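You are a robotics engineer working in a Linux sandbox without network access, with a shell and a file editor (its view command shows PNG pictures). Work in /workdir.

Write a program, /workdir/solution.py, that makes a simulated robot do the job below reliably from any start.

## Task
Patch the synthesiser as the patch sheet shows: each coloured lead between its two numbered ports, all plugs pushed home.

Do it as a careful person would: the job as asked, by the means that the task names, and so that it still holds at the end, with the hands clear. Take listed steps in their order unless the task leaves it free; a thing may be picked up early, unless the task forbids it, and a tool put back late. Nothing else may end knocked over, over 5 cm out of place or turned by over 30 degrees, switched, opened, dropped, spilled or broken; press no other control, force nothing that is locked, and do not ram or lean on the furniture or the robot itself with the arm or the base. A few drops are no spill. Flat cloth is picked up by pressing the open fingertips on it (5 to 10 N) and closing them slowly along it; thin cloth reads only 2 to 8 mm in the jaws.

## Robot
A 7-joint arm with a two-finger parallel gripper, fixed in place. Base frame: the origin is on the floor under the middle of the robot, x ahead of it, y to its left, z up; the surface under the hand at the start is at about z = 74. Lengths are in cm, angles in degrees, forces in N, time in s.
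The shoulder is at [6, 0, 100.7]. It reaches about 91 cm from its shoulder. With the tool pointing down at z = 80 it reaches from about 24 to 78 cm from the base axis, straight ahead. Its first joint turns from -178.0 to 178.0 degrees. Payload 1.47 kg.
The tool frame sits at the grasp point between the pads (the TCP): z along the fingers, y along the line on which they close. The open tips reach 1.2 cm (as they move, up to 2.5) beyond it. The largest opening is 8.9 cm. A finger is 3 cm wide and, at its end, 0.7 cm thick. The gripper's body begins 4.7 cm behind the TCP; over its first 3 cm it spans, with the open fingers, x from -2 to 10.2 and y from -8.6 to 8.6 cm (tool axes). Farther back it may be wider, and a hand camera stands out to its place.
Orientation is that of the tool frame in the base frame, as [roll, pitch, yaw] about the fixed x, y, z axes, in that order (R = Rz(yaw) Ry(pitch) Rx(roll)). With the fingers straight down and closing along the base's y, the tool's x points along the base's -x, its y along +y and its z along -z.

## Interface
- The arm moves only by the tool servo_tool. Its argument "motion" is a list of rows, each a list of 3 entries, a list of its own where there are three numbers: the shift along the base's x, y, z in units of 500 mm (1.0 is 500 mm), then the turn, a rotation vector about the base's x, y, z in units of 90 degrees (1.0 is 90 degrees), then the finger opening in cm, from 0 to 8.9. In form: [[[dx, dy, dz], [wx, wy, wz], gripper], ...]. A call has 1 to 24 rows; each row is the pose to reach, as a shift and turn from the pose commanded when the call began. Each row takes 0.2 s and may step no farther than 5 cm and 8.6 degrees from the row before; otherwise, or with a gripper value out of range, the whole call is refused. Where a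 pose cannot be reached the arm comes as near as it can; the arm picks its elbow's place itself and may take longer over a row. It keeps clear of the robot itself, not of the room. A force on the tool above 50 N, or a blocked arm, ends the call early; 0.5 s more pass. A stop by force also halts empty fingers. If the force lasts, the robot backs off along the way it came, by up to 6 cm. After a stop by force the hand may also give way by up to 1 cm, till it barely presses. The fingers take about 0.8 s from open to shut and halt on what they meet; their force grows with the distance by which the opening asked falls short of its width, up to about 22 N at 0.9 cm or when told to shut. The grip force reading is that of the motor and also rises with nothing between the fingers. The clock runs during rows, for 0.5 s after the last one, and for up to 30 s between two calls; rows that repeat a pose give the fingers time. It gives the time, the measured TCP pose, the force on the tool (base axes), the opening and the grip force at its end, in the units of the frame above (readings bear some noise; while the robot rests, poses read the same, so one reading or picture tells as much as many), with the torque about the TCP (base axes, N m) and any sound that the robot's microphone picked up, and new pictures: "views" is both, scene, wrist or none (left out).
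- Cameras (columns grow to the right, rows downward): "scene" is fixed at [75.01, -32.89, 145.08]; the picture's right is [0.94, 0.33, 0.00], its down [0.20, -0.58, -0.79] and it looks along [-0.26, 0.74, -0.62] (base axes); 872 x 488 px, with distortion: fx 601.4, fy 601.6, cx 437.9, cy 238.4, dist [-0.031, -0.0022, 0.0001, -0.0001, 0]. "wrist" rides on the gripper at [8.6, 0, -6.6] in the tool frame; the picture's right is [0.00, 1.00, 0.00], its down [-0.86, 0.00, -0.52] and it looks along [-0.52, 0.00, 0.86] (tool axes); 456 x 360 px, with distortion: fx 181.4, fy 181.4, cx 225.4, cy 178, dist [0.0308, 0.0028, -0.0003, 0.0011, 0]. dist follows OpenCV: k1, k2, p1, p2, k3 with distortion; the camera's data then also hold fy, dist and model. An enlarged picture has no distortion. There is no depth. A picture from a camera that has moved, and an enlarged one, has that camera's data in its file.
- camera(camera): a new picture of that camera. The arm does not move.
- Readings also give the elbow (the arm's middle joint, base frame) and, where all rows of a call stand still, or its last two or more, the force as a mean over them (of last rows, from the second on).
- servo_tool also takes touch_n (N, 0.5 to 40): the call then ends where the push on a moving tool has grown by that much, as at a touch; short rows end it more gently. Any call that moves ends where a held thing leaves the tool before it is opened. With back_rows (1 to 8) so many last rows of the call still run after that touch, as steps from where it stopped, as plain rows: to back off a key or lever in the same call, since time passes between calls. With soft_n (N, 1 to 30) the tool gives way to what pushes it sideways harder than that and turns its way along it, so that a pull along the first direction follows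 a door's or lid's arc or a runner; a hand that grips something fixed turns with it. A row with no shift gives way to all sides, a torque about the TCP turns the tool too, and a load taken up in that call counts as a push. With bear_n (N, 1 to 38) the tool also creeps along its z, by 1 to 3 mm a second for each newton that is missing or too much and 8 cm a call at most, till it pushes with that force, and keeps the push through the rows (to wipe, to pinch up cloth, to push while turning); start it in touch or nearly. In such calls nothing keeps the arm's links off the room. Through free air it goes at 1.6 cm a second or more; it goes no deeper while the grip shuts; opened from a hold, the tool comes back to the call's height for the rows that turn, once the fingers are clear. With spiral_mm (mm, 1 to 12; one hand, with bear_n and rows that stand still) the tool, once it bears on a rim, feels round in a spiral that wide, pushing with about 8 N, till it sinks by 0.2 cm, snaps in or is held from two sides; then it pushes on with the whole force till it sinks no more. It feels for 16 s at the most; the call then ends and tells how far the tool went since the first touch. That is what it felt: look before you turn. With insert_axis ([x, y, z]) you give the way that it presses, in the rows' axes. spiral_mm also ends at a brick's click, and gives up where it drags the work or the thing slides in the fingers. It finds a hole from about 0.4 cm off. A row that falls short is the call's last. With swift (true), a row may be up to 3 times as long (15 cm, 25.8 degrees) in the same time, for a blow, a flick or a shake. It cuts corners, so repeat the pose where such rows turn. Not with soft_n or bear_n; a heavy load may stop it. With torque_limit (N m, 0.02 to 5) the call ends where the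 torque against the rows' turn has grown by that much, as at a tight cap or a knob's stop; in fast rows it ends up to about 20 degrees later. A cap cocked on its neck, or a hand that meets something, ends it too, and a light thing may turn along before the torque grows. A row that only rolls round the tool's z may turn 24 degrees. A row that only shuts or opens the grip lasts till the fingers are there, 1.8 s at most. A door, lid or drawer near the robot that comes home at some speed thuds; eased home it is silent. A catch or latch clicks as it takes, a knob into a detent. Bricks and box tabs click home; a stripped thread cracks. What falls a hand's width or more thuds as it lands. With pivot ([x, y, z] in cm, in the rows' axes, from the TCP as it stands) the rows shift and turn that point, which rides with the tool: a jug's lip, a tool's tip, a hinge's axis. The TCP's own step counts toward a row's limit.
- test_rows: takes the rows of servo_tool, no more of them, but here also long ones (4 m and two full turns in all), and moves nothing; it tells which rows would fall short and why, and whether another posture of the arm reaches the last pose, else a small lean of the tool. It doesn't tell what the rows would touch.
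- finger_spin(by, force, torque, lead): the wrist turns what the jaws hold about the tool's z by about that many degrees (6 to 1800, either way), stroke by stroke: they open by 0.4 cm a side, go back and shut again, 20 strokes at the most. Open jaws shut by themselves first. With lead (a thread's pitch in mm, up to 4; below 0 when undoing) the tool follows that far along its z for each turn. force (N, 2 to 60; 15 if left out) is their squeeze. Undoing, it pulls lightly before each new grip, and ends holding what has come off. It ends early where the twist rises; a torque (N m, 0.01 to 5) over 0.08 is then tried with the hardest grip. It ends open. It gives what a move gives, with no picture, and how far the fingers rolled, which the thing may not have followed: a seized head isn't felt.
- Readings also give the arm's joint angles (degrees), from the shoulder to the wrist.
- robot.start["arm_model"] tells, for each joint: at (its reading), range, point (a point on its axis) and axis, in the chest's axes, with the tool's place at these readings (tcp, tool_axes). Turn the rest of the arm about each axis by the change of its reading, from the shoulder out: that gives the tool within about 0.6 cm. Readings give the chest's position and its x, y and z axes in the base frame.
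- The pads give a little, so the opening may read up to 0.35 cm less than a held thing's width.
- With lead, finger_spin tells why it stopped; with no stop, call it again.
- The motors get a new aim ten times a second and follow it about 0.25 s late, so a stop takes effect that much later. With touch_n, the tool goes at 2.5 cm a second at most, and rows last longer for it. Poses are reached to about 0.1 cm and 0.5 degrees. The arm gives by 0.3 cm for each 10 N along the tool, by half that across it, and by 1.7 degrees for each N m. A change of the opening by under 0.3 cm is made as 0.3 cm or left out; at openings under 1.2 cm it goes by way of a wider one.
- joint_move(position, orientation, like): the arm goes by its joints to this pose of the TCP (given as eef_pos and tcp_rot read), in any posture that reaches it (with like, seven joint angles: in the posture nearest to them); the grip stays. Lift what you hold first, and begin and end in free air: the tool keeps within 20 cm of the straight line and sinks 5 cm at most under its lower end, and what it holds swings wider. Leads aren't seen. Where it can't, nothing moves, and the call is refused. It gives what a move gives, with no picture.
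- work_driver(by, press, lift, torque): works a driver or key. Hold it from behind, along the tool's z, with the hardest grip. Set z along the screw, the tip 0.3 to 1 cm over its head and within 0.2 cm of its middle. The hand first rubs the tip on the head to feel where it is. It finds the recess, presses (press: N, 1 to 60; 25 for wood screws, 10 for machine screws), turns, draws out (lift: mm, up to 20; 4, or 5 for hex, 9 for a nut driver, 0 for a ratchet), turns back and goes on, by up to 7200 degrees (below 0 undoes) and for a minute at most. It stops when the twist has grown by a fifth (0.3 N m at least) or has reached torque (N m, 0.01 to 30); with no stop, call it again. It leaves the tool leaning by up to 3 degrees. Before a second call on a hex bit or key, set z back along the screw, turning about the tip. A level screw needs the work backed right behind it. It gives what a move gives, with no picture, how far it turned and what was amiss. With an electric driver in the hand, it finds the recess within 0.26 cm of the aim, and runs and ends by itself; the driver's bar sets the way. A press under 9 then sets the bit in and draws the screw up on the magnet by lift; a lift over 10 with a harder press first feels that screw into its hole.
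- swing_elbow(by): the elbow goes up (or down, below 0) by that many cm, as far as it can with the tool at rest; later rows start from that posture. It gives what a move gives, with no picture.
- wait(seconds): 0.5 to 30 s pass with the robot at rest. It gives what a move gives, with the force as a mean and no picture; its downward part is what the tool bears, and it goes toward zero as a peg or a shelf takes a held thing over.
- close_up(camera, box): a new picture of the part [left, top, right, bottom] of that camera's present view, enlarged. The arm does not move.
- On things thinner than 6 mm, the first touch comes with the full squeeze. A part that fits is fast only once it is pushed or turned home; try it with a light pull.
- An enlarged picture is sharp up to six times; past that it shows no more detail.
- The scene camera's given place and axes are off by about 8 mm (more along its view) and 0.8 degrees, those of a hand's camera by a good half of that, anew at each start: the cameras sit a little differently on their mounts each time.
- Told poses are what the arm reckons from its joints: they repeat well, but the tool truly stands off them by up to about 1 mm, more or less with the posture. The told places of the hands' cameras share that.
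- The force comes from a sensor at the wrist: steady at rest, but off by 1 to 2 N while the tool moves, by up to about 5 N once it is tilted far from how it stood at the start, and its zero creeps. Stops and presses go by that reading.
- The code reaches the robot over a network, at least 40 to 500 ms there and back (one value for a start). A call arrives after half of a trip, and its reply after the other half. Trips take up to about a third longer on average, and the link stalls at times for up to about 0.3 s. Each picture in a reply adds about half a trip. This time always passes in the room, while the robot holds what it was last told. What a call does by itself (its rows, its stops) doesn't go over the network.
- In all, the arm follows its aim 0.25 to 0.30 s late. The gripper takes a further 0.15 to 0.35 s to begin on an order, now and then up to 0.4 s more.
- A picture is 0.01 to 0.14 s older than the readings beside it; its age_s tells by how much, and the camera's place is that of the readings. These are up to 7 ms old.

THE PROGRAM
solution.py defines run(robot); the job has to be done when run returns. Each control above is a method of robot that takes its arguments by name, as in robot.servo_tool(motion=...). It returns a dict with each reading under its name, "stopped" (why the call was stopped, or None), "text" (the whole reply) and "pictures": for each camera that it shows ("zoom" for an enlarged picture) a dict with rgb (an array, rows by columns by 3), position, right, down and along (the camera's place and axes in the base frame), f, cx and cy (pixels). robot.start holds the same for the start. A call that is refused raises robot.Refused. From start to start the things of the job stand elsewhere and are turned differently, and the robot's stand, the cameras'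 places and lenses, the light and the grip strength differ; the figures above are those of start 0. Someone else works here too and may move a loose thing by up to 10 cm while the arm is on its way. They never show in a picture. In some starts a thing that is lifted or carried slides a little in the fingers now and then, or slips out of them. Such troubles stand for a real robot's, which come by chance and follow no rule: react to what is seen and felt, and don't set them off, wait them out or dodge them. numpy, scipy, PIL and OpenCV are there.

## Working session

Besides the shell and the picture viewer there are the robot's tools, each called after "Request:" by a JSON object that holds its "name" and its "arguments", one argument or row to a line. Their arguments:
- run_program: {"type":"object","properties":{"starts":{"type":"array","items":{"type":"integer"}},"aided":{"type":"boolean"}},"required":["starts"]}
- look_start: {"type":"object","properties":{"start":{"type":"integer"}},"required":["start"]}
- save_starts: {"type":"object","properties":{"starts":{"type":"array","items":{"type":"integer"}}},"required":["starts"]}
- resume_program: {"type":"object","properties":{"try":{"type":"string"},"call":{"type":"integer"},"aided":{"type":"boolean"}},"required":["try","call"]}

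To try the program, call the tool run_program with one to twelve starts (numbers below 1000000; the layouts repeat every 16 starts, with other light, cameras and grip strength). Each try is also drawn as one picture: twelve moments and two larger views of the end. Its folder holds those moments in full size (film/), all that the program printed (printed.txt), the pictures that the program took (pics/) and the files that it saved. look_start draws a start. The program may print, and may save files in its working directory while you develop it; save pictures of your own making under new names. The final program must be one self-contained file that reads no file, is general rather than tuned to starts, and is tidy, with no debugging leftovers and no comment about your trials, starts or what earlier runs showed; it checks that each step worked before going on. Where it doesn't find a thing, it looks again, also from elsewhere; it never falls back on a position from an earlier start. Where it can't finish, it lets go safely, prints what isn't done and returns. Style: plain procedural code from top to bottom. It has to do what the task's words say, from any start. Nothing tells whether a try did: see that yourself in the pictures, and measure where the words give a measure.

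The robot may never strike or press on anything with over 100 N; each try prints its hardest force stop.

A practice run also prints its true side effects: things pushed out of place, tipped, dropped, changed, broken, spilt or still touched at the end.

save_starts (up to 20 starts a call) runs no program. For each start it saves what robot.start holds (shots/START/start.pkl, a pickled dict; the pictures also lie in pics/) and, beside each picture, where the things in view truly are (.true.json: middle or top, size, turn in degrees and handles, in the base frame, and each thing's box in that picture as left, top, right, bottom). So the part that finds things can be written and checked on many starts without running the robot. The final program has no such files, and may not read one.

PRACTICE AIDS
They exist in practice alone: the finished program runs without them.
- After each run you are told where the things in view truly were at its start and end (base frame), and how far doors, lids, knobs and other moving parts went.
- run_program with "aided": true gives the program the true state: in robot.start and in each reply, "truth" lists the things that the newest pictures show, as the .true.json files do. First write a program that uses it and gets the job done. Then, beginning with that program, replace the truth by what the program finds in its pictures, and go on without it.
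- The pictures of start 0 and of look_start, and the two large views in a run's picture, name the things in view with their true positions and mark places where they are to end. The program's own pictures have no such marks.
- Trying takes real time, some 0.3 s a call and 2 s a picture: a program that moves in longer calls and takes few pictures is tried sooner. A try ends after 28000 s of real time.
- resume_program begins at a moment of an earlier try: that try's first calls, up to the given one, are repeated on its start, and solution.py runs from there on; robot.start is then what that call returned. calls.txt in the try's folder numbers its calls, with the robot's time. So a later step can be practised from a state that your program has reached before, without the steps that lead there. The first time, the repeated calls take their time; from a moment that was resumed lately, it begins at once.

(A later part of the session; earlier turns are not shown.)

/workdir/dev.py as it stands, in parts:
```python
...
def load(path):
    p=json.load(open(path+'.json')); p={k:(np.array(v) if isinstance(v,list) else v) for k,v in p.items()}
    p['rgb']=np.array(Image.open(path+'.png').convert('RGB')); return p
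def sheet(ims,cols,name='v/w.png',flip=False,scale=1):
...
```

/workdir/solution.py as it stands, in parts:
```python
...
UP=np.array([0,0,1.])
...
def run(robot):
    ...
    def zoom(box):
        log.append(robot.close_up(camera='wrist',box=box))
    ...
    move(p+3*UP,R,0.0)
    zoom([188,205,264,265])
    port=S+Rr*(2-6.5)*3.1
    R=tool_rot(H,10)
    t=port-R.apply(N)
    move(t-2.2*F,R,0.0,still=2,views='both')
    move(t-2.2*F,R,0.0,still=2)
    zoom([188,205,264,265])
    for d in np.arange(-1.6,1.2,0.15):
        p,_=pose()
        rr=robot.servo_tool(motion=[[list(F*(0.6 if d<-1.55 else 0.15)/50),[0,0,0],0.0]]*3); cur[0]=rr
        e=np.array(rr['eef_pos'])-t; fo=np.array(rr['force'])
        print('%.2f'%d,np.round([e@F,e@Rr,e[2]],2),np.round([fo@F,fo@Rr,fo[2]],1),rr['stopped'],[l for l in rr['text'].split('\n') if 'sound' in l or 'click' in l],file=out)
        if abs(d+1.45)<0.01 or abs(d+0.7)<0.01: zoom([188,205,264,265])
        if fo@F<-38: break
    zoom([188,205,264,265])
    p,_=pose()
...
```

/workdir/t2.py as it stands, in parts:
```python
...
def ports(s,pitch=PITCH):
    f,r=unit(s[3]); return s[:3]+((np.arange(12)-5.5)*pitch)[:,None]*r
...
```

Request:
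{"name": "run_program", "arguments": {
  "starts": [0],
  "aided": true
}}

```text
start 0: the program ran to its end; ended at 54 s after 37 calls; force stops 0; side effects: none; picture: runs/005_start0/film.png
truly, at the start (base frame, cm): orange synth lead middle [61.2, 13.5, 74.7]; orange synth plug middle [70.2, 18.9, 74.9], turned 131.0 degrees; orange synth plug middle [67.8, 21.7, 74.9], turned 131.0 degrees; white synth lead middle [56.3, 19.0, 74.7]; white synth plug middle [65.3, 24.4, 74.9], turned 131.0 degrees; white synth plug middle [62.9, 27.2, 74.9], turned 131.0 degrees; blue synth lead middle [51.4, 24.6, 74.7]; blue synth plug middle [60.5, 30.0, 74.9], turned 131.0 degrees; blue synth plug middle [58.0, 32.8, 74.9], turned 131.0 degrees; pink synth lead middle [46.5, 30.2, 74.7]; pink synth plug middle [55.6, 35.6, 74.9], turned 131.0 degrees; pink synth plug middle [53.2, 38.4, 74.9], turned 131.0 degrees; purple synth lead middle [41.7, 35.8, 74.7]; purple synth plug middle [50.7, 41.2, 74.9], turned 131.0 degrees; purple synth plug middle [48.3, 44.0, 74.9], turned 131.0 degrees
truly, at the end (base frame, cm): orange synth lead middle [61.2, 13.5, 74.7]; orange synth plug middle [70.2, 18.9, 75.0], turned 131.0 degrees; orange synth plug middle [67.8, 21.7, 75.0], turned 131.0 degrees; white synth lead middle [56.3, 19.0, 74.7]; white synth plug middle [65.3, 24.4, 74.9], turned 131.0 degrees; white synth plug middle [62.9, 27.2, 74.9], turned 131.0 degrees; blue synth lead middle [48.0, 34.7, 75.5]; blue synth plug middle [60.7, 30.4, 75.0], turned 91.0 degrees; blue synth plug middle [51.9, 47.4, 77.6], turned 135.0 degrees; pink synth lead middle [46.5, 30.2, 74.7]; pink synth plug middle [55.6, 35.6, 75.0], turned 131.0 degrees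; pink synth plug middle [53.2, 38.4, 75.0], turned 131.0 degrees; purple synth lead middle [41.7, 35.8, 74.7]; purple synth plug middle [50.7, 41.2, 74.9], turned 131.0 degrees; purple synth plug middle [48.3, 44.0, 74.9], turned 131.0 degrees; patchable synthesiser middle [67.5, 43.3, 77.9], turned -45.0 degrees
```

```bash
cd /workdir; d=$(ls -d runs/*|tail -1); echo $d; grep -v "chest\|elbow" $d/out.txt; python3 -c "
from dev import *
L=pickle.load(open('$d/log.pkl','rb'))
ims=[p['rgb'] for r in L for k,p in r['pictures'].items() if k!='scene']
sheet(ims,4,flip=True,scale=0.8)
"
```

```text
runs/005_start0
None 7.6 [-0.09  0.03 -0.12] [0.4, -0.3, 0.3] [0.04, 0.07, 0.02] 2.28 0.1
stopped in row 22: the force on the tool changed by as much as was asked; the commanded pose now lies on the row's line, as far along as the tool got 12.8 [0.01 0.03 0.7 ] [0.2, -0.4, 0.5] [0.04, 0.05, 0.0] 2.28 0.0
clock: 12.8
eef_pos: [57.12, 32.04, 77.2]
tcp_rot: [-179.9, 9.9, -138.9]
force: [0.2, -0.4, 0.5]
torque: [0.04, 0.05, 0.0]
grip_width: 2.28
grasp_force: 0.0
joint angles: [42.5, 35.3, -11.4, 105.8, 15.5, 30.4, 159.8]
joints allow a turn about the tool's z of: [40.0, -360.0]
stopped in row 22: the force on the tool changed by as much as was asked; the commanded pose now lies on the row's line, as far along as the tool got
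None 14.0 [-0.02 -0.02 -0.03] [0.2, -0.4, -0.2] [0.06, 0.02, 0.01] 2.28 0.1
None 15.7 [0.01 0.   0.  ] [0.2, -0.5, -0.3] [0.09, 0.03, 0.02] 1.08 21.7
clock: 15.7
eef_pos: [57.11, 32.02, 77.29]
tcp_rot: [179.6, 10.2, -139.0]
force: [0.2, -0.5, -0.3]
mean force: [0.18, -0.25, -0.28]
torque: [0.09, 0.03, 0.02]
grip_width: 1.08
grasp_force: 21.7
joint angles: [42.0, 35.0, -11.0, 106.0, 16.0, 30.4, 159.3]
joints allow a turn about the tool's z of: [40.0, -360.0]
N [-1.86703656 -0.0237225   2.71340956]
None 17.3 [-0.02 -0.03  0.02] [-0.1, -0.1, -0.5] [0.02, -0.01, 0.0] 1.08 22.1
None 19.5 [-0.01 -0.02  0.  ] [0.0, -0.2, -0.4] [0.03, 0.01, 0.01] 1.08 21.7
None 21.1 [ 0.05  0.06 -0.01] [0.2, 0.3, -0.5] [-0.03, 0.03, 0.0] 1.08 22.3
-1.60 [-1.56 -0.02 -0.01] [-0.1  0.2 -0.7] None []
-1.45 [-1.42 -0.04 -0.01] [ 0.1  0.4 -1.1] None []
-1.30 [-1.22  0.05  0.02] [-0.   0.1 -0.4] None []
-1.15 [-1.12  0.05 -0.02] [-1.1  1.1 -0.2] None []
-1.00 [-0.98  0.11  0.02] [-1.6  2.3 -0.3] None []
-0.85 [-0.88  0.09  0.03] [-3.2  2.5  0.2] None []
-0.70 [-0.77  0.09  0.04] [-4.9  2.   1.2] None []
-0.55 [-0.56  0.1   0.03] [-3.8  2.1  1.3] None []
-0.40 [-0.42  0.09  0.03] [-5.   2.1  1.2] None []
-0.25 [-0.37  0.09  0.03] [-6.9  1.9  1.9] None []
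-0.10 [-0.29  0.11  0.  ] [-9.1  1.6  2.4] None []
0.05 [-0.24  0.11 -0.08] [-11.3   1.4   3.1] None []
0.20 [-0.19  0.1  -0.11] [-11.7   1.5   3.3] None []
0.35 [-0.19  0.1  -0.1 ] [-17.4   1.3   5.1] None []
0.50 [-0.17  0.11 -0.11] [-19.5   1.1   5.4] None []
0.65 [-0.07  0.09 -0.17] [-21.3   1.1   6.3] None []
0.80 [ 0.04  0.09 -0.17] [-22.1   1.4   6.1] None []
0.95 [ 0.41  0.1  -0.17] [-17.1   2.    4. ] None []
1.10 [ 0.45  0.09 -0.18] [-19.7   2.3   4.8] None []
None 49.3 [ 0.22  0.17 -0.04] [-8.2, -10.7, 2.5] [-0.24, 0.17, -0.06] 1.08 21.7
None 51.7 [-0.21  0.34  0.04] [-6.9, -4.8, 0.8] [-0.16, 0.19, -0.09] 2.16 0.1
None 53.6 [0.48 0.12 0.2 ] [0.3, -0.5, -0.3] [0.07, 0.05, 0.01] 2.21 0.0
```

View /workdir/v/w.png

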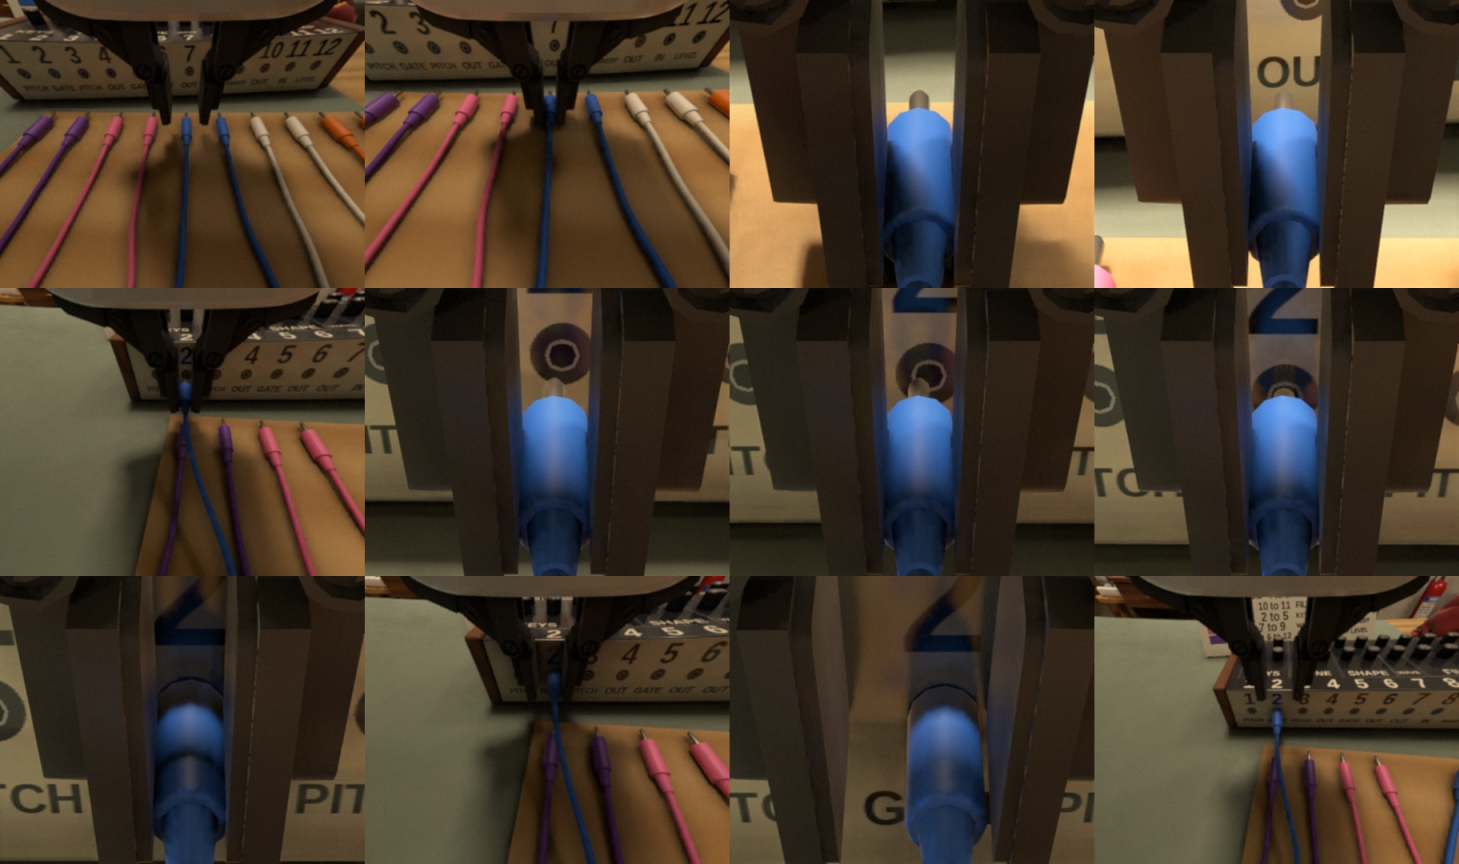

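```bash
cd /workdir
python3 - <<'EOF'
s=open('solution.py').read()
i=s.index("    for d in np.arange(-1.6")
s=s[:i]+'''    def nudge(d,grip,n=2,**kw):
        rr=robot.servo_tool(motion=[[list(d/50),[0,0,0],grip]]*n,**kw); cur[0]=rr
        e=np.array(rr['eef_pos'])-t; fo=np.array(rr['force'])
        tp=[x for x in rr.get('truth',[]) if 'blue synth plug' in x['name'] and x['centre'][2]>77]
        print(np.round([e@F,e@Rr,e[2]],2),np.round([fo@F,fo@Rr,fo[2]],1),rr['grip_width'],rr['stopped'] or '',[x['centre'] for x in tp],[k for k in rr if 'sound' in k or 'heard' in k],file=out)
        return fo@F
    print('IN',file=out)
    nudge(F*1.5,0.0,5)
    for k in range(16):
        if nudge(F*0.07,0.0)<-17: break
    print('OUT',file=out)
    for k in range(9): nudge(-F*0.12,0.0)
    print('regrip',file=out)
    nudge(F*0,1.8,3,views='wrist')
    nudge(-F*2.35,1.8,4)
    nudge(F*0,0.0,5,views='wrist')
    zoom([188,205,264,265])
    for k in range(14):
        if nudge(F*0.15,0.0)<-36: break
    nudge(F*0,0.0,1,views='both')
    zoom([188,205,264,265])
    nudge(-F*0.5,0.0)
    nudge(F*0,2.0,3)
    nudge(UP*4,2.0,3,views='both')
    print([x for x in cur[0]['truth'] if 'synthe' in x['name']],file=out)
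    pickle.dump(log,open('log.pkl','wb')); out.close()
'''
open('solution.py','w').write(s)
EOF
```

```text
(no output)
```

Request:
{"name": "run_program", "arguments": {
  "starts": [0],
  "aided": true
}}

```text
start 0: the program ran to its end; ended at 82 s after 60 calls; force stops 0; side effects: none; picture: runs/006_start0/film.png
truly, at the start (base frame, cm): orange synth lead middle [61.2, 13.5, 74.7]; orange synth plug middle [70.2, 18.9, 74.9], turned 131.0 degrees; orange synth plug middle [67.8, 21.7, 74.9], turned 131.0 degrees; white synth lead middle [56.3, 19.0, 74.7]; white synth plug middle [65.3, 24.4, 74.9], turned 131.0 degrees; white synth plug middle [62.9, 27.2, 74.9], turned 131.0 degrees; blue synth lead middle [51.4, 24.6, 74.7]; blue synth plug middle [60.5, 30.0, 74.9], turned 131.0 degrees; blue synth plug middle [58.0, 32.8, 74.9], turned 131.0 degrees; pink synth lead middle [46.5, 30.2, 74.7]; pink synth plug middle [55.6, 35.6, 74.9], turned 131.0 degrees; pink synth plug middle [53.2, 38.4, 74.9], turned 131.0 degrees; purple synth lead middle [41.7, 35.8, 74.7]; purple synth plug middle [50.7, 41.2, 74.9], turned 131.0 degrees; purple synth plug middle [48.3, 44.0, 74.9], turned 131.0 degrees
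truly, at the end (base frame, cm): orange synth lead middle [61.2, 13.5, 74.6]; orange synth plug middle [70.2, 18.9, 75.0], turned 131.0 degrees; orange synth plug middle [67.8, 21.7, 75.0], turned 131.0 degrees; white synth lead middle [56.3, 19.0, 74.7]; white synth plug middle [65.3, 24.4, 74.9], turned 131.0 degrees; white synth plug middle [62.9, 27.2, 74.9], turned 131.0 degrees; blue synth lead middle [48.1, 35.1, 75.8]; blue synth plug middle [60.7, 30.4, 75.0], turned 88.0 degrees; blue synth plug middle [51.9, 47.4, 77.5], turned 135.0 degrees; pink synth lead middle [46.5, 30.2, 74.7]; pink synth plug middle [55.6, 35.6, 75.0], turned 131.0 degrees; pink synth plug middle [53.2, 38.4, 75.0], turned 131.0 degrees; purple synth lead middle [41.7, 35.8, 74.7]; purple synth plug middle [50.7, 41.2, 75.0], turned 131.0 degrees; purple synth plug middle [48.3, 44.0, 75.0], turned 131.0 degrees; patchable synthesiser middle [67.7, 43.4, 77.9], turned -45.0 degrees
```

```bash
cd /workdir; d=$(ls -d runs/*|tail -1); echo $d; sed -n '/^IN/,$p' $d/out.txt | sed 's/\[\] \[\]//'
```

```text
runs/006_start0
IN
[-0.81  0.08 -0.02] [-2.6  0.8 -0.7] 1.08  [[51.2, 46.7, 77.6]] []
[-0.8   0.09 -0.02] [-3.3  0.4 -0.5] 1.08  [[51.2, 46.7, 77.6]] []
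[-0.73  0.1  -0.05] [-3.3  0.3 -0.5] 1.08  [[51.3, 46.7, 77.5]] []
[-0.62  0.1  -0.06] [-3.7  1.   0.2] 1.08  [[51.4, 46.8, 77.5]] []
[-0.61  0.1  -0.06] [-3.6  1.   0.4] 1.08  [[51.4, 46.8, 77.5]] []
[-0.48  0.08 -0.02] [-3.8  0.6  0.1] 1.08  [[51.5, 46.9, 77.5]] []
[-0.41  0.07 -0.01] [-5.5  0.7  0.6] 1.08  [[51.5, 46.9, 77.5]] []
[-0.41  0.07 -0.01] [-5.7  1.   0.5] 1.08  [[51.5, 46.9, 77.5]] []
[-0.41  0.09 -0.06] [-6.6  0.9  1. ] 1.08  [[51.5, 47.0, 77.5]] []
[-0.35  0.09 -0.06] [-7.9  0.6  1.3] 1.08  [[51.6, 47.0, 77.5]] []
[-0.32  0.06 -0.04] [-8.7  0.6  1.9] 1.08  [[51.6, 47.0, 77.5]] []
[-0.32  0.06 -0.05] [-8.6  0.8  1.4] 1.08  [[51.6, 47.0, 77.5]] []
[-0.27  0.07 -0.07] [-9.7  0.3  1.7] 1.08  [[51.6, 47.0, 77.5]] []
[-0.25  0.06 -0.09] [-11.2   1.    2.5] 1.08  [[51.6, 47.1, 77.5]] []
[-0.2   0.09 -0.15] [-13.2   0.3   2.9] 1.08  [[51.6, 47.1, 77.5]] []
[-0.2   0.09 -0.16] [-13.    0.6   2.8] 1.08  [[51.6, 47.1, 77.5]] []
[-0.19  0.09 -0.16] [-15.6   0.3   3.3] 1.08  [[51.6, 47.1, 77.5]] []
OUT
[-0.19  0.09 -0.16] [-13.2   0.3   2.3] 1.08  [[51.6, 47.1, 77.5]] []
[-0.19  0.09 -0.17] [-9.8  0.1  0.9] 1.08  [[51.6, 47.1, 77.5]] []
[-0.19  0.09 -0.17] [-7.4  0.2  0.2] 1.08  [[51.6, 47.1, 77.5]] []
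[-0.2   0.09 -0.16] [-4.2 -0.  -1.2] 1.08  [[51.6, 47.1, 77.5]] []
[-0.21  0.08 -0.16] [-2.6  0.5 -2.8] 1.08  [[51.6, 47.1, 77.5]] []
[-0.22  0.09 -0.13] [ 0.6  0.1 -4.1] 1.08  [[51.6, 47.1, 77.5]] []
[-0.27  0.06 -0.01] [ 3.3 -0.2 -3.8] 1.08  [[51.6, 47.1, 77.6]] []
[-0.28  0.06  0.02] [ 5.  -0.1 -3.2] 1.08  [[51.6, 47.1, 77.6]] []
[-0.29  0.09  0.14] [ 7.2 -0.4 -4.1] 1.08  [[51.6, 47.1, 77.7]] []
regrip
[-0.29  0.09  0.14] [ 0.1  0.  -0.7] 1.75  [[51.6, 47.1, 77.7]] []
[-3.07  0.09  0.02] [ 0.5  0.1 -0.7] 1.75  [[51.6, 47.1, 77.7]] []
[-3.07  0.1   0.02] [-0.   0.1 -0.7] 0.36  [[51.6, 47.1, 77.6]] []
[-2.97  0.07 -0.03] [-3.  -0.2  0. ] 0.36  [[51.6, 47.1, 77.5]] []
[-2.92  0.07 -0.06] [-4.5  0.3  0.4] 0.36  [[51.6, 47.1, 77.5]] []
[-2.87  0.07 -0.11] [-6.3  0.9  0.9] 0.36  [[51.6, 47.1, 77.5]] []
[-2.83  0.07 -0.13] [-9.1  0.4  2.2] 0.36  [[51.6, 47.1, 77.5]] []
[-2.78  0.07 -0.12] [-13.6   0.8   4.5] 0.41  [[51.6, 47.1, 77.5]] []
[-2.75  0.08 -0.11] [-13.7   0.6   3.6] 0.41  [[51.6, 47.1, 77.5]] []
[-2.63  0.07 -0.14] [-18.8   0.3   6.4] 0.41  [[51.6, 47.1, 77.5]] []
[-2.59  0.07 -0.13] [-20.3   0.5   6.6] 0.41  [[51.7, 47.1, 77.5]] []
[-2.48  0.09 -0.09] [-21.9   0.    7. ] 0.41  [[51.7, 47.1, 77.5]] []
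[-2.39  0.1  -0.02] [-22.8   0.5   8.2] 0.36  [[51.7, 47.1, 77.5]] []
[-2.37  0.1  -0.02] [-26.7  -0.   11.1] 0.36  [[51.7, 47.1, 77.5]] []
[-2.34  0.11 -0.01] [-29.5  -1.   12. ] 0.36  [[51.7, 47.1, 77.5]] []
[-2.    0.06 -0.01] [-27.1  -1.2  10.8] 0.36  [[51.9, 47.4, 77.5]] []
[-1.98  0.06 -0.01] [-30.   -0.8  12.1] 0.36  [[51.9, 47.4, 77.5]] []
[-1.97  0.06  0.  ] [-29.8  -1.1  11.9] 0.36  [[51.9, 47.4, 77.5]] []
[-1.97  0.06 -0.01] [-18.8  -0.4   7.4] 0.36  [[51.9, 47.4, 77.5]] []
[-2.12  0.08  0.16] [-0.1  0.6 -0.3] 2.04  [[51.9, 47.4, 77.5]] []
[-1.36  0.08  4.06] [-0.1  0.2 -0.6] 2.04  [[51.9, 47.4, 77.5]] []
[{'name': 'patchable synthesiser', 'centre': [67.7, 43.4, 77.9], 'size': [41.8, 14.0, 7.9], 'yaw': -45.0, 'tilt': 0, 'foot_top_z': [74.0, 81.9]}]
```

```bash
cd /workdir
python3 -c "
from dev import *
L=pickle.load(open('runs/006_start0/log.pkl','rb'))
ims=[p['rgb'] for r in L for k,p in r['pictures'].items() if k=='zoom'][-3:]
L=pickle.load(open('runs/005_start0/log.pkl','rb'))
ims+=[p['rgb'] for r in L for k,p in r['pictures'].items() if k=='zoom'][-3:]
sheet([i[20:,110:350] for i in ims],6,flip=True,scale=1.25)
print([r['text'] for r in L if 'lick' in r['text'] or 'ound' in r['text']])
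"; ls runs/006_start0/pics | tail -8; tail -3 runs/006_start0/calls.txt
```

```text
[]
067_wrist.json
067_wrist.png
068_zoom.json
068_zoom.png
071_scene.json
071_scene.png
071_wrist.json
071_wrist.png
58 77.6 s servo_tool
59 80.8 s servo_tool
60 82.2 s servo_tool
```

View /workdir/v/w.png

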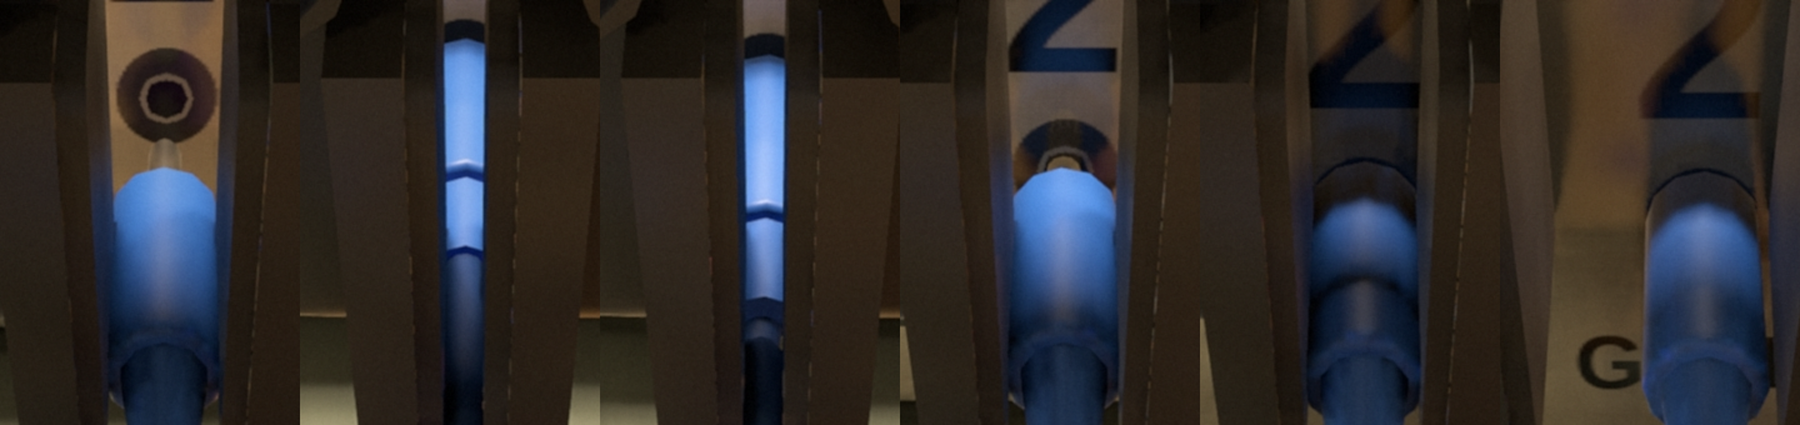

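```bash
cd /workdir
mkdir -p src; cat > build.sh <<'EOF'
#!/bin/bash
cd /workdir
if [ "$1" = final ]; then cat src/[0-9]*.py | grep -v '#DEV$' > solution.py
else cat src/[0-9]*.py src/dev_*.py > solution.py; fi
python3 -m py_compile solution.py
EOF
chmod +x build.sh
cat > src/10_base.py <<'EOF'
"""Patch the synthesiser as its patch sheet shows. Lengths in cm, angles in degrees, forces in N."""
from types import SimpleNamespace

import cv2
import numpy as np
from scipy.optimize import least_squares
from scipy.spatial.transform import Rotation

UP = np.array([0.0, 0.0, 1.0])
SHOULDER = np.array([6.0, 0.0, 100.7])
TABLE = 74.0
BOARD = TABLE + 0.4

PORTS = 12
PITCH = 3.1
PORT_HEIGHT = 3.6
DISC_RADIUS = 0.56

PIN = 1.4
BARREL = 2.5
RELIEF = 1.1
RADIUS = 0.55

FINGERTIP = 2.5
LEAN = 10.0
OPEN = 8.9
STRADDLE = 2.3
SHUT = 0.0


# ---------------------------------------------------------------- geometry

def ahead(heading):
    return np.array([np.cos(np.radians(heading)), np.sin(np.radians(heading)), 0.0])


def rightward(heading):
    return ahead(heading - 90.0)


def bearing(vector):
    return float(np.degrees(np.arctan2(vector[1], vector[0])))


def wrap(angle):
    return (angle + 180.0) % 360.0 - 180.0


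def at_height(point, z):
    return np.array([point[0], point[1], z])


def hand(heading, lean=LEAN, roll=0.0):
    """Tool orientation: fingers down, leaning towards the heading, the camera behind them."""
    down = Rotation.from_matrix(np.diag([-1.0, 1.0, -1.0]))
    return Rotation.from_euler("ZXY", [heading, roll, -lean], degrees=True) * down


def camera_axes(pic):
    return np.array([pic["right"], pic["down"], pic["along"]], float)


def project(pic, points):
    """Pixels of points given in the base frame; points behind the camera land far outside."""
    q = (np.asarray(points, float) - pic["position"]) @ camera_axes(pic).T
    depth = np.maximum(q[..., 2], 1e-3)
    x, y = np.clip(q[..., 0] / depth, -4, 4), np.clip(q[..., 1] / depth, -4, 4)
    if pic.get("dist") is not None:
        k1, k2, p1, p2, k3 = pic["dist"]
        r2 = np.minimum(x * x + y * y, 4.0)
        radial = 1 + r2 * (k1 + r2 * (k2 + r2 * k3))
        x, y = (x * radial + 2 * p1 * x * y + p2 * (r2 + 2 * x * x),
                y * radial + 2 * p2 * x * y + p1 * (r2 + 2 * y * y))
    return np.stack([pic["cx"] + pic["f"] * x, pic["cy"] + pic.get("fy", pic["f"]) * y], -1)


def in_view(pic, points, margin=0.0):
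    uv = project(pic, points)
    rows, cols = pic["rgb"].shape[:2]
    return np.all((uv >= margin) & (uv <= np.array([cols, rows]) - 1 - margin), axis=-1)


def sample(pic, image, points):
    """Values of an image taken by this camera at a two-dimensional array of points."""
    uv = project(pic, points).astype(np.float32)
    return cv2.remap(image, uv[..., 0], uv[..., 1], cv2.INTER_LINEAR)


def plane(middle, across, down, width, height, cell):
    """A grid of points on a plane, rows by columns by 3."""
    xs = (np.arange(round(width / cell) + 1) - round(width / cell) / 2) * cell
    ys = (np.arange(round(height / cell) + 1) - round(height / cell) / 2) * cell
    return middle + xs[None, :, None] * across + ys[:, None, None] * down


def remounted(pic, mount):
    """The picture with its camera shifted and turned by the error of its mount."""
    axes = camera_axes(pic)
    right, down, along = Rotation.from_rotvec(mount[3:], degrees=True).as_matrix() @ axes
    return dict(pic, position=np.asarray(pic["position"]) + mount[:3] @ axes, right=right, down=down, along=along)


def log_grey(pic):
    return np.log(pic["rgb"].astype(np.float32).mean(2) + 8)


EOF
cat > src/20_arm.py <<'EOF'
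# ---------------------------------------------------------------- moving and taking pictures

def tool_pose(job):
    return (np.array(job.last["eef_pos"], float),
            Rotation.from_euler("xyz", job.last["tcp_rot"], degrees=True))


def felt_force(job):
    return np.array(job.last.get("mean force", job.last["force"]), float)


def row(shift, turn, grip):
    return [[float(v) / 50 for v in shift], [float(v) / 90 for v in turn], float(grip)]


def servo(job, rows, **options):
    job.last = job.robot.servo_tool(motion=rows, **options)
    job.grip = rows[-1][2]
    trace(job)  #DEV
    return job.last["stopped"] is None


def nudge(job, shift=(0, 0, 0), turn=(0, 0, 0), grip=None, steps=1, rest=1, **options):
    """A short move from the pose last commanded."""
    grip = job.grip if grip is None else grip
    rows = [row(np.multiply(shift, k / steps), np.multiply(turn, k / steps), grip) for k in range(1, steps + 1)]
    return servo(job, rows + rows[-1:] * rest, **options)


def move(job, position, rotation, grip=None, stride=3.5, rest=1, **options):
    """A straight move through free air; tells whether the tool got there."""
    for _ in range(4):
        here, turned = tool_pose(job)
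        shift, turn = position - here, (rotation * turned.inv()).as_rotvec(degrees=True)
        steps = int(max(np.linalg.norm(shift) / stride, np.linalg.norm(turn) / 7.0)) + 1
        part = min(1.0, 20 / steps)
        if not nudge(job, shift * part, turn * part, grip, min(steps, 20), rest, **options):
            return False
        if part == 1.0:
            break
    here, turned = tool_pose(job)
    return np.linalg.norm(here - position) < 0.5 and (rotation * turned.inv()).magnitude() < np.radians(3)


def within_reach(job, poses):
    """Whether the arm, in its present posture, can pass through these poses."""
    here, turned = tool_pose(job)
    rows = [row(p - here, (r * turned.inv()).as_rotvec(degrees=True), job.grip) for p, r in poses]
    text = job.robot.test_rows(motion=rows)["text"]
    if "every row is in reach" not in text: note(job, "reach", text)  #DEV
    return "every row is in reach" in text


def change_posture(job, position, rotation, side):
    """Go by the joints to a pose in free air, with the last joint wound to the given side."""
    like = [bearing(position - SHOULDER), 15.0, 0.0, 105.0, 0.0, 45.0, 165.0 * side]
    try:
        job.last = job.robot.joint_move(position=position.tolist(), like=like,
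                                        orientation=rotation.as_euler("xyz", degrees=True).tolist())
    except job.robot.Refused as why:
        note(job, "refused", why)  #DEV
        return False
    trace(job)  #DEV
    return job.last["stopped"] is None


def wrist_picture(job):
    pic = job.robot.camera(camera="wrist")["pictures"]["wrist"]
    keep(job, pic)  #DEV
    return remounted(pic, job.mount)


def wrist_close_up(job, point, times):
    """An enlarged picture of the hand camera round a point in the base frame."""
    here, turned = tool_pose(job)
    lens = job.lens
    pic = dict(lens, position=here + turned.apply(lens["position"]),
               **{axis: turned.apply(lens[axis]) for axis in ("right", "down", "along")})
    size = np.array(lens["rgb"].shape[1::-1], float)
    corner = np.clip(project(remounted(pic, job.mount), point) - size / times / 2, 0, size - size / times)
    box = [int(round(v)) for v in (*corner, *(corner + size / times))]
    pic = job.robot.close_up(camera="wrist", box=box)["pictures"]["zoom"]
    keep(job, pic)  #DEV
    return remounted(pic, job.mount)


def lens_on_tool(reply):
    """The hand camera's data in the tool frame."""
    pic = reply["pictures"]["wrist"]
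    back = Rotation.from_euler("xyz", reply["tcp_rot"], degrees=True).inv()
    return dict(pic, position=back.apply(np.asarray(pic["position"]) - reply["eef_pos"]),
                **{axis: back.apply(np.array(pic[axis], float)) for axis in ("right", "down", "along")})


EOF
cat > src/40_synth.py <<'EOF'
# ---------------------------------------------------------------- the synthesiser's row of ports

def port_places(synth):
    """synth is (x, y, z, heading): the middle of the row and the way into the ports. Port 1 comes first."""
    return synth[:3] + ((np.arange(PORTS) - (PORTS - 1) / 2) * PITCH)[:, None] * rightward(synth[3])


def disc_score(face, cell):
    """How much darker each spot of a flattened panel is than its surround on every side."""
    k = int(1.0 / cell)
    y, x = np.mgrid[-k:k + 1, -k:k + 1] * cell
    r, angle = np.hypot(x, y), np.arctan2(y, x)
    masks = [r < 0.45] + [(r > 0.68) & (r < 0.95) & (np.cos(angle - q * np.pi / 4) > 0.9) for q in range(8)]
    means = [cv2.filter2D(face, -1, m.astype(np.float32) / np.float32(m.sum())) for m in masks]
    return np.min(means[1:], axis=0) - means[0]


def search_ports(pic, near, heading, turn=36.0, depth=16.0, aside=18.0):
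    """The best row of twelve dark discs round a guessed place, and how many of them show."""
    grey, cell = log_grey(pic), PITCH / 16
    span = 16 * (PORTS - 1)
    best = (-np.inf, None, 0)
    for h in heading + np.arange(-turn, turn + 1, 2.0):
        for d in np.arange(-depth, depth + 0.1, 0.5):
            grid = plane(at_height(near, TABLE + PORT_HEIGHT) + d * ahead(h), rightward(h), -UP,
                         span * cell + 2 * aside, 3.6, cell)
            score = np.clip(disc_score(sample(pic, grey, grid), cell), -0.1, 0.5)
            width = score.shape[1] - span
            each = np.array([score[5:-5, 16 * k:16 * k + width] for k in range(PORTS)])
            total = each.sum(0)
            j, i = np.unravel_index(total.argmax(), total.shape)
            if total[j, i] > best[0]:
                best = (total[j, i], np.r_[grid[j + 5, i + span // 2], h], int((each[:, j, i] > 0.15).sum()))
    return best[1], best[2]


def sight_port(pic, grey, place, heading, reach):
    """The pixel at the middle of the port's dark disc near a place, or None if it doesn't show."""
    right = rightward(heading)
    if not in_view(pic, place + 0.95 * np.array([right, -right, UP, -UP])).all():
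        return None
    grid = plane(place, right, -UP, 2 + 2 * reach, 2 + 2 * reach, 0.05)
    score = disc_score(sample(pic, grey, grid), 0.05)[20:-20, 20:-20]
    j, i = np.unravel_index(score.argmax(), score.shape)
    if score[j, i] < 0.2 or min(i, j) == 0 or max(i, j) == len(score) - 1:
        return None
    middle = grid[j + 20, i + 20]
    y, x = np.mgrid[-38:39, -38:39] * 0.025
    r = np.hypot(x, y)
    rim = (r > 0.72) & (r < 0.95)
    for _ in range(3):
        patch = sample(pic, grey, plane(middle, right, -UP, 1.9, 1.9, 0.025))
        a, b, c = np.linalg.lstsq(np.c_[np.ones(rim.sum()), x[rim], y[rim]], patch[rim], rcond=None)[0]
        dark = a + b * x + c * y - patch
        weight = np.clip(1.6 * dark / max(np.median(dark[(r > 0.3) & (r < 0.42)]), 0.05) - 0.3, 0, 1)
        weight = np.where(r < 0.35, 1.0, weight) * (r < 0.75)
        middle = middle + (right * (weight * x).sum() - UP * (weight * y).sum()) / weight.sum()
    if abs(np.sqrt(weight.sum() / np.pi) * 0.025 - DISC_RADIUS) > 0.07:
        return None
    return project(pic, middle)


def sight_ports(pic, synth, reach):
    """Indices and pixels of the free ports that show near where they are expected."""
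    grey = log_grey(pic)
    seen = [(k, sight_port(pic, grey, place, synth[3], reach)) for k, place in enumerate(port_places(synth))]
    seen = [(k, uv) for k, uv in seen if uv is not None]
    return np.array([k for k, _ in seen], int), np.array([uv for _, uv in seen]).reshape(-1, 2)


def port_misfit(pic, synth, seen):
    """Distances between sighted and expected ports, as angles of view in milliradians."""
    return ((project(pic, port_places(synth)[seen[0]]) - seen[1]) * 1000 / pic["f"]).ravel()


def fit_synth_and_mount(pics, synth):
    """The synthesiser's place and the error of the camera's mount that fit all these views best."""
    x = np.r_[synth, np.zeros(6)]
    for reach in (1.0, 0.6, 0.4):
        seen = [sight_ports(remounted(pic, x[4:]), x[:4], reach) for pic in pics]

        def misfit(v):
            return np.concatenate([port_misfit(remounted(pic, v[4:]), v[:4], s) for pic, s in zip(pics, seen)]
                                  + [v[4:] * 3.0, [(v[2] - TABLE - PORT_HEIGHT) * 2.0]])

        fit = least_squares(misfit, x, loss="soft_l1", f_scale=1.5)
        x = fit.x
    return x[:4], x[4:], sum(len(s[0]) for s in seen), float(np.median(np.abs(fit.fun)))


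def refit_synth(pics, synth, reaches=(0.9, 0.4)):
    """The synthesiser's place on the table from new views, and the ports that showed."""
    x = synth.copy()
    for reach in reaches:
        seen = [sight_ports(pic, x, reach) for pic in pics]

        def misfit(v):
            now = np.r_[v[:2], synth[2], v[2]]
            return np.concatenate([port_misfit(pic, now, s) for pic, s in zip(pics, seen)]
                                  + [(now - synth) * [1.0, 1.0, 0.0, 0.5]])

        v = least_squares(misfit, x[[0, 1, 3]], loss="soft_l1", f_scale=1.5).x
        x = np.r_[v[:2], synth[2], v[2]]
    good = set()
    for pic, s in zip(pics, seen):
        good |= set(s[0][np.abs(port_misfit(pic, x, s)).reshape(-1, 2).max(1) < 8].tolist())
    return x, good


def survey_synth(job, near, heading):
    """Find the ports, and use them from several sides to learn how the camera sits on the hand."""
    job.mount = np.zeros(6)
    pics = [wrist_picture(job)]
    synth, count = search_ports(pics[0], near, heading)
    if count < PORTS - 2:
        return False
    side = np.sign(job.last["joint angles"][6])
    for back, aside, height, turn, lean, roll in ((11, 0, 14, 0, 48, 0), (7, -5, 8, 0, 20, -12),
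                                                  (7, 7, 8, 22, 20, 10), (10, 0, 7, 0, 0, 0)):
        position = synth[:3] - back * ahead(synth[3]) + side * aside * rightward(synth[3]) + height * UP
        rotation = hand(synth[3] + side * turn, lean, side * roll)
        if within_reach(job, [(position, rotation)]) and move(job, position, rotation, rest=3):
            pics.append(wrist_picture(job))
            pics.append(wrist_close_up(job, synth[:3], 2.0))
    synth, mount, count, misfit = fit_synth_and_mount(pics, synth)
    note(job, "survey", synth, mount, count, misfit)  #DEV
    if len(pics) < 5 or count < 3 * PORTS or misfit > 3.0:
        return False
    job.synth, job.mount = synth, mount
    return True


EOF
cat > src/dev_log.py <<'EOF'


import pickle as _pickle
_OUT = []
_PICS = []


def _fmt(v):
    if isinstance(v, np.ndarray): return str(np.round(v.astype(float), 2).tolist())
    if isinstance(v, (float, np.floating)): return "%.2f" % v
    return str(v)


def note(job, *a):
    _OUT.append("%6.1f " % job.last["clock"] + " ".join(_fmt(v) for v in a))


def trace(job):
    r = job.last
    extra = [l for l in r["text"].split("\n") if ":" not in l or l.split(":")[0] not in (
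        "clock", "eef_pos", "tcp_rot", "force", "mean force", "torque", "grip_width", "grasp_force", "joint angles", "elbow",
        "joints allow a turn about the tool's z of", "chest position", "chest axes")]
    note(job, "   .", r["eef_pos"], r["tcp_rot"], r["force"], r["grip_width"], "j7", r["joint angles"][6], *extra)


def keep(job, pic):
    import sys
    f = sys._getframe(2)
    _PICS.append(dict(pic=pic, mount=job.mount.copy(), synth=None if job.synth is None else job.synth.copy(),
                      pos=job.last["eef_pos"], rot=job.last["tcp_rot"], by=f.f_code.co_name, clock=job.last["clock"],
                      tag=dict(getattr(job, "tag", {})), truth=getattr(job, "truth", None)))
    note(job, "   pic", len(_PICS) - 1, f.f_code.co_name)


_run = run


def run(robot):
    try:
        _run(robot)
    finally:
        open("out.txt", "w").write("\n".join(_OUT) + "\n")
        _pickle.dump(_PICS, open("pics.pkl", "wb"))
EOF
cat > src/90_run.py <<'EOF'
def truth_plugs(job, colour):
    out = {}
    r = job.robot.camera(camera="scene")["truth"] + job.robot.camera(camera="wrist")["truth"]
    job.truth = r
    for t in r:
        if t["name"] == colour + " synth plug" and t["centre"][2] < 77:
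            out[tuple(np.round(t["centre"][:2]))] = t
    lead = [t for t in r if t["name"] == colour + " synth lead"]
    res = []
    for t in out.values():
        c = np.array(t["centre"]); h = t["yaw"] - 90
        if lead and (c - lead[0]["centre"]) @ ahead(h) < 0: h += 180
        res.append((c + 1.1 * ahead(h), wrap(h), t["tilt"]))
    return res


def push_home(job, port, nose, rotation):
    forward, right = ahead(job.synth[3]), rightward(job.synth[3])
    frame = np.array([forward, right, UP])
    nudge(job, rest=2)
    zero = felt_force(job)

    def state():
        here, turned = tool_pose(job)
        return frame @ (here + turned.apply(nose) - port), frame @ (felt_force(job) - zero), turned
    off, force, turned = state()
    nudge(job, forward * (-off[0] - 0.7), steps=8, rest=0, touch_n=6)
    for k in range(30):
        off, force, turned = state()
        tw = (rotation * turned.inv()).as_rotvec(degrees=True)
        note(job, "push", off, force, frame @ tw, frame @ np.array(job.last["torque"]))
        if -force[0] > 24 or (off[0] > -0.05 and -force[0] > 15): break
        if k in (0, ) or (-force[0] > 10 and k % 3 == 0): wrist_close_up(job, port, 6)
        d = forward * 0.13 + 0.03 * (force[1] * right + force[2] * UP)
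        nudge(job, d, 0.5 * tw, rest=2, pivot=turned.apply(nose).tolist())
    wrist_close_up(job, port, 6)
    for k in range(3):
        off, force, turned = state()
        nudge(job, 0.022 * force @ frame, rest=2)
        note(job, "ease", *state()[:2])
        if np.linalg.norm(state()[1]) < 4: break


def run(robot):
    job = SimpleNamespace(robot=robot, last=robot.start, grip=OPEN, lens=lens_on_tool(robot.start), mount=np.zeros(6), synth=None)
    pl = np.array([t["centre"] for t in robot.start["truth"] if "plug" in t["name"]])
    c = pl.mean(0); h = bearing(pl[0] - pl[-1]) + 90
    side = 1 if wrap(h - bearing(c - SHOULDER)) > 0 else -1
    change_posture(job, c + 16 * UP - 4 * ahead(h), hand(h, 25), side)
    nudge(job, rest=2)
    if not survey_synth(job, c + 11 * ahead(h), h): return
    patch = dict(white=(10, 11), purple=(6, 12), blue=(2, 5), pink=(7, 9), orange=(4, 8))
    for colour, pair in patch.items():
        todo = list(pair)
        while todo:
            S = job.synth
            move(job, S[:3] - 12 * ahead(S[3]) + 11 * UP, hand(S[3], 10), OPEN, rest=2)
            plugs = truth_plugs(job, colour)
            job.tag = dict(colour=colour)
            pic = wrist_picture(job)
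            job.synth, good = refit_synth([pic], job.synth)
            S = job.synth
            note(job, colour, "synth", S, len(good), [(np.round(p[0], 1).tolist(), round(wrap(p[1] - S[3])), p[2]) for p in plugs])
            if not plugs: break
            P = port_places(S); r = rightward(S[3])
            plugs.sort(key=lambda p: p[0] @ r)
            if len(todo) == 2:
                k = -1 if (P[todo[0] - 1] + P[todo[1] - 1]) @ r > (plugs[0][0] + plugs[-1][0]) @ r else 0
            else: k = 0
            nose, ph, tilt = plugs[k]; n = todo.pop(k)
            job.tag = dict(colour=colour, port=n)
            R = hand(ph)
            g = at_height(nose - 1.9 * ahead(ph) - R.apply([0, 0, FINGERTIP]), BOARD + 2.72)
            move(job, g + 9 * UP + 4 * ahead(ph), R, OPEN, rest=2)
            wrist_close_up(job, nose - 2 * ahead(ph), 2.5)
            move(job, g + 4.5 * UP, R, STRADDLE, rest=2)
            wrist_close_up(job, nose - 2 * ahead(ph), 3)
            move(job, g + 0.8 * UP, R)
            nudge(job, -1.6 * UP, steps=12, rest=0, touch_n=3)
            nudge(job, 0.1 * UP)
            nudge(job, grip=SHUT, rest=4)
            here, turned = tool_pose(job)
            N = turned.inv().apply(nose - here)
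            note(job, "grip", job.last["grip_width"], here[2], N)
            job.tag["N"] = N
            wrist_close_up(job, nose, 6)
            move(job, here + 4.4 * UP, R)
            R = hand(S[3]); F = ahead(S[3]); port = P[n - 1]
            t = port - R.apply(N)
            move(job, t - 2.6 * F + 1.8 * UP, R, stride=2.5)
            move(job, t - 2.3 * F, R, rest=2)
            pic = wrist_picture(job); z = wrist_close_up(job, port - 1.2 * F, 6)
            seen = sight_port(z, log_grey(z), port, S[3], 0.5)
            if seen is not None:
                fit = least_squares(lambda v: project(z, port + v[0] * r + v[1] * UP) - seen, [0, 0]).x
                port = port + fit[0] * r + fit[1] * UP
                note(job, "port fix", fit)
            move(job, port - R.apply(N) - 2.0 * F, R, rest=1)
            push_home(job, port, N, R)
            nudge(job, grip=STRADDLE - 0.2, rest=3)
            wrist_close_up(job, port, 6)
            here, turned = tool_pose(job)
            move(job, here + 3.5 * UP - 0.7 * F, R, rest=2)
            wrist_close_up(job, port, 4)
            move(job, here + 7 * UP - 5 * F, R, OPEN, rest=2)
            wrist_close_up(job, port, 4)
    S = job.synth
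    move(job, S[:3] - 12 * ahead(S[3]) + 11 * UP, hand(S[3], 10), OPEN, rest=2)
    truth_plugs(job, "blue")
    wrist_picture(job)
    note(job, [t for t in job.truth if "synthe" in t["name"]][:1])
EOF
./build.sh
```

```text
(no output)
```

Request:
{"name": "run_program", "arguments": {
  "starts": [0],
  "aided": true
}}

```text
start 0: the program ran to its end; ended at 612 s after 511 calls; force stops 0; side effects: none; picture: runs/007_start0/film.png
truly, at the start (base frame, cm): orange synth lead middle [61.2, 13.5, 74.7]; orange synth plug middle [70.2, 18.9, 74.9], turned 131.0 degrees; orange synth plug middle [67.8, 21.7, 74.9], turned 131.0 degrees; white synth lead middle [56.3, 19.0, 74.7]; white synth plug middle [65.3, 24.4, 74.9], turned 131.0 degrees; white synth plug middle [62.9, 27.2, 74.9], turned 131.0 degrees; blue synth lead middle [51.4, 24.6, 74.7]; blue synth plug middle [60.5, 30.0, 74.9], turned 131.0 degrees; blue synth plug middle [58.0, 32.8, 74.9], turned 131.0 degrees; pink synth lead middle [46.5, 30.2, 74.7]; pink synth plug middle [55.6, 35.6, 74.9], turned 131.0 degrees; pink synth plug middle [53.2, 38.4, 74.9], turned 131.0 degrees; purple synth lead middle [41.7, 35.8, 74.7]; purple synth plug middle [50.7, 41.2, 74.9], turned 131.0 degrees; purple synth plug middle [48.3, 44.0, 74.9], turned 131.0 degrees
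truly, at the end (base frame, cm): orange synth lead middle [61.0, 13.9, 74.7]; orange synth plug middle [70.2, 18.9, 75.0], turned 131.0 degrees; orange synth plug middle [68.3, 21.5, 75.0], turned 120.0 degrees; white synth lead middle [59.5, 30.2, 75.5]; white synth plug middle [68.0, 35.7, 77.6], turned 131.0 degrees; white synth plug middle [65.9, 38.1, 77.6], turned 130.0 degrees; blue synth lead middle [50.1, 36.4, 74.8]; blue synth plug middle [59.9, 33.0, 75.0], turned -110.0 degrees; blue synth plug middle [54.1, 46.6, 74.7], turned -18.0 degrees; pink synth lead middle [53.5, 36.4, 75.7]; pink synth plug middle [65.2, 34.0, 74.7], turned 78.0 degrees; pink synth plug middle [59.9, 45.2, 77.6], turned 130.0 degrees; purple synth lead middle [58.7, 37.0, 76.7]; purple synth plug middle [69.9, 33.4, 77.5], turned 130.0 degrees; purple synth plug middle [57.9, 47.5, 77.5], turned 130.0 degrees; lead board middle [53.3, 26.5, 74.2], turned 131.0 degrees
```

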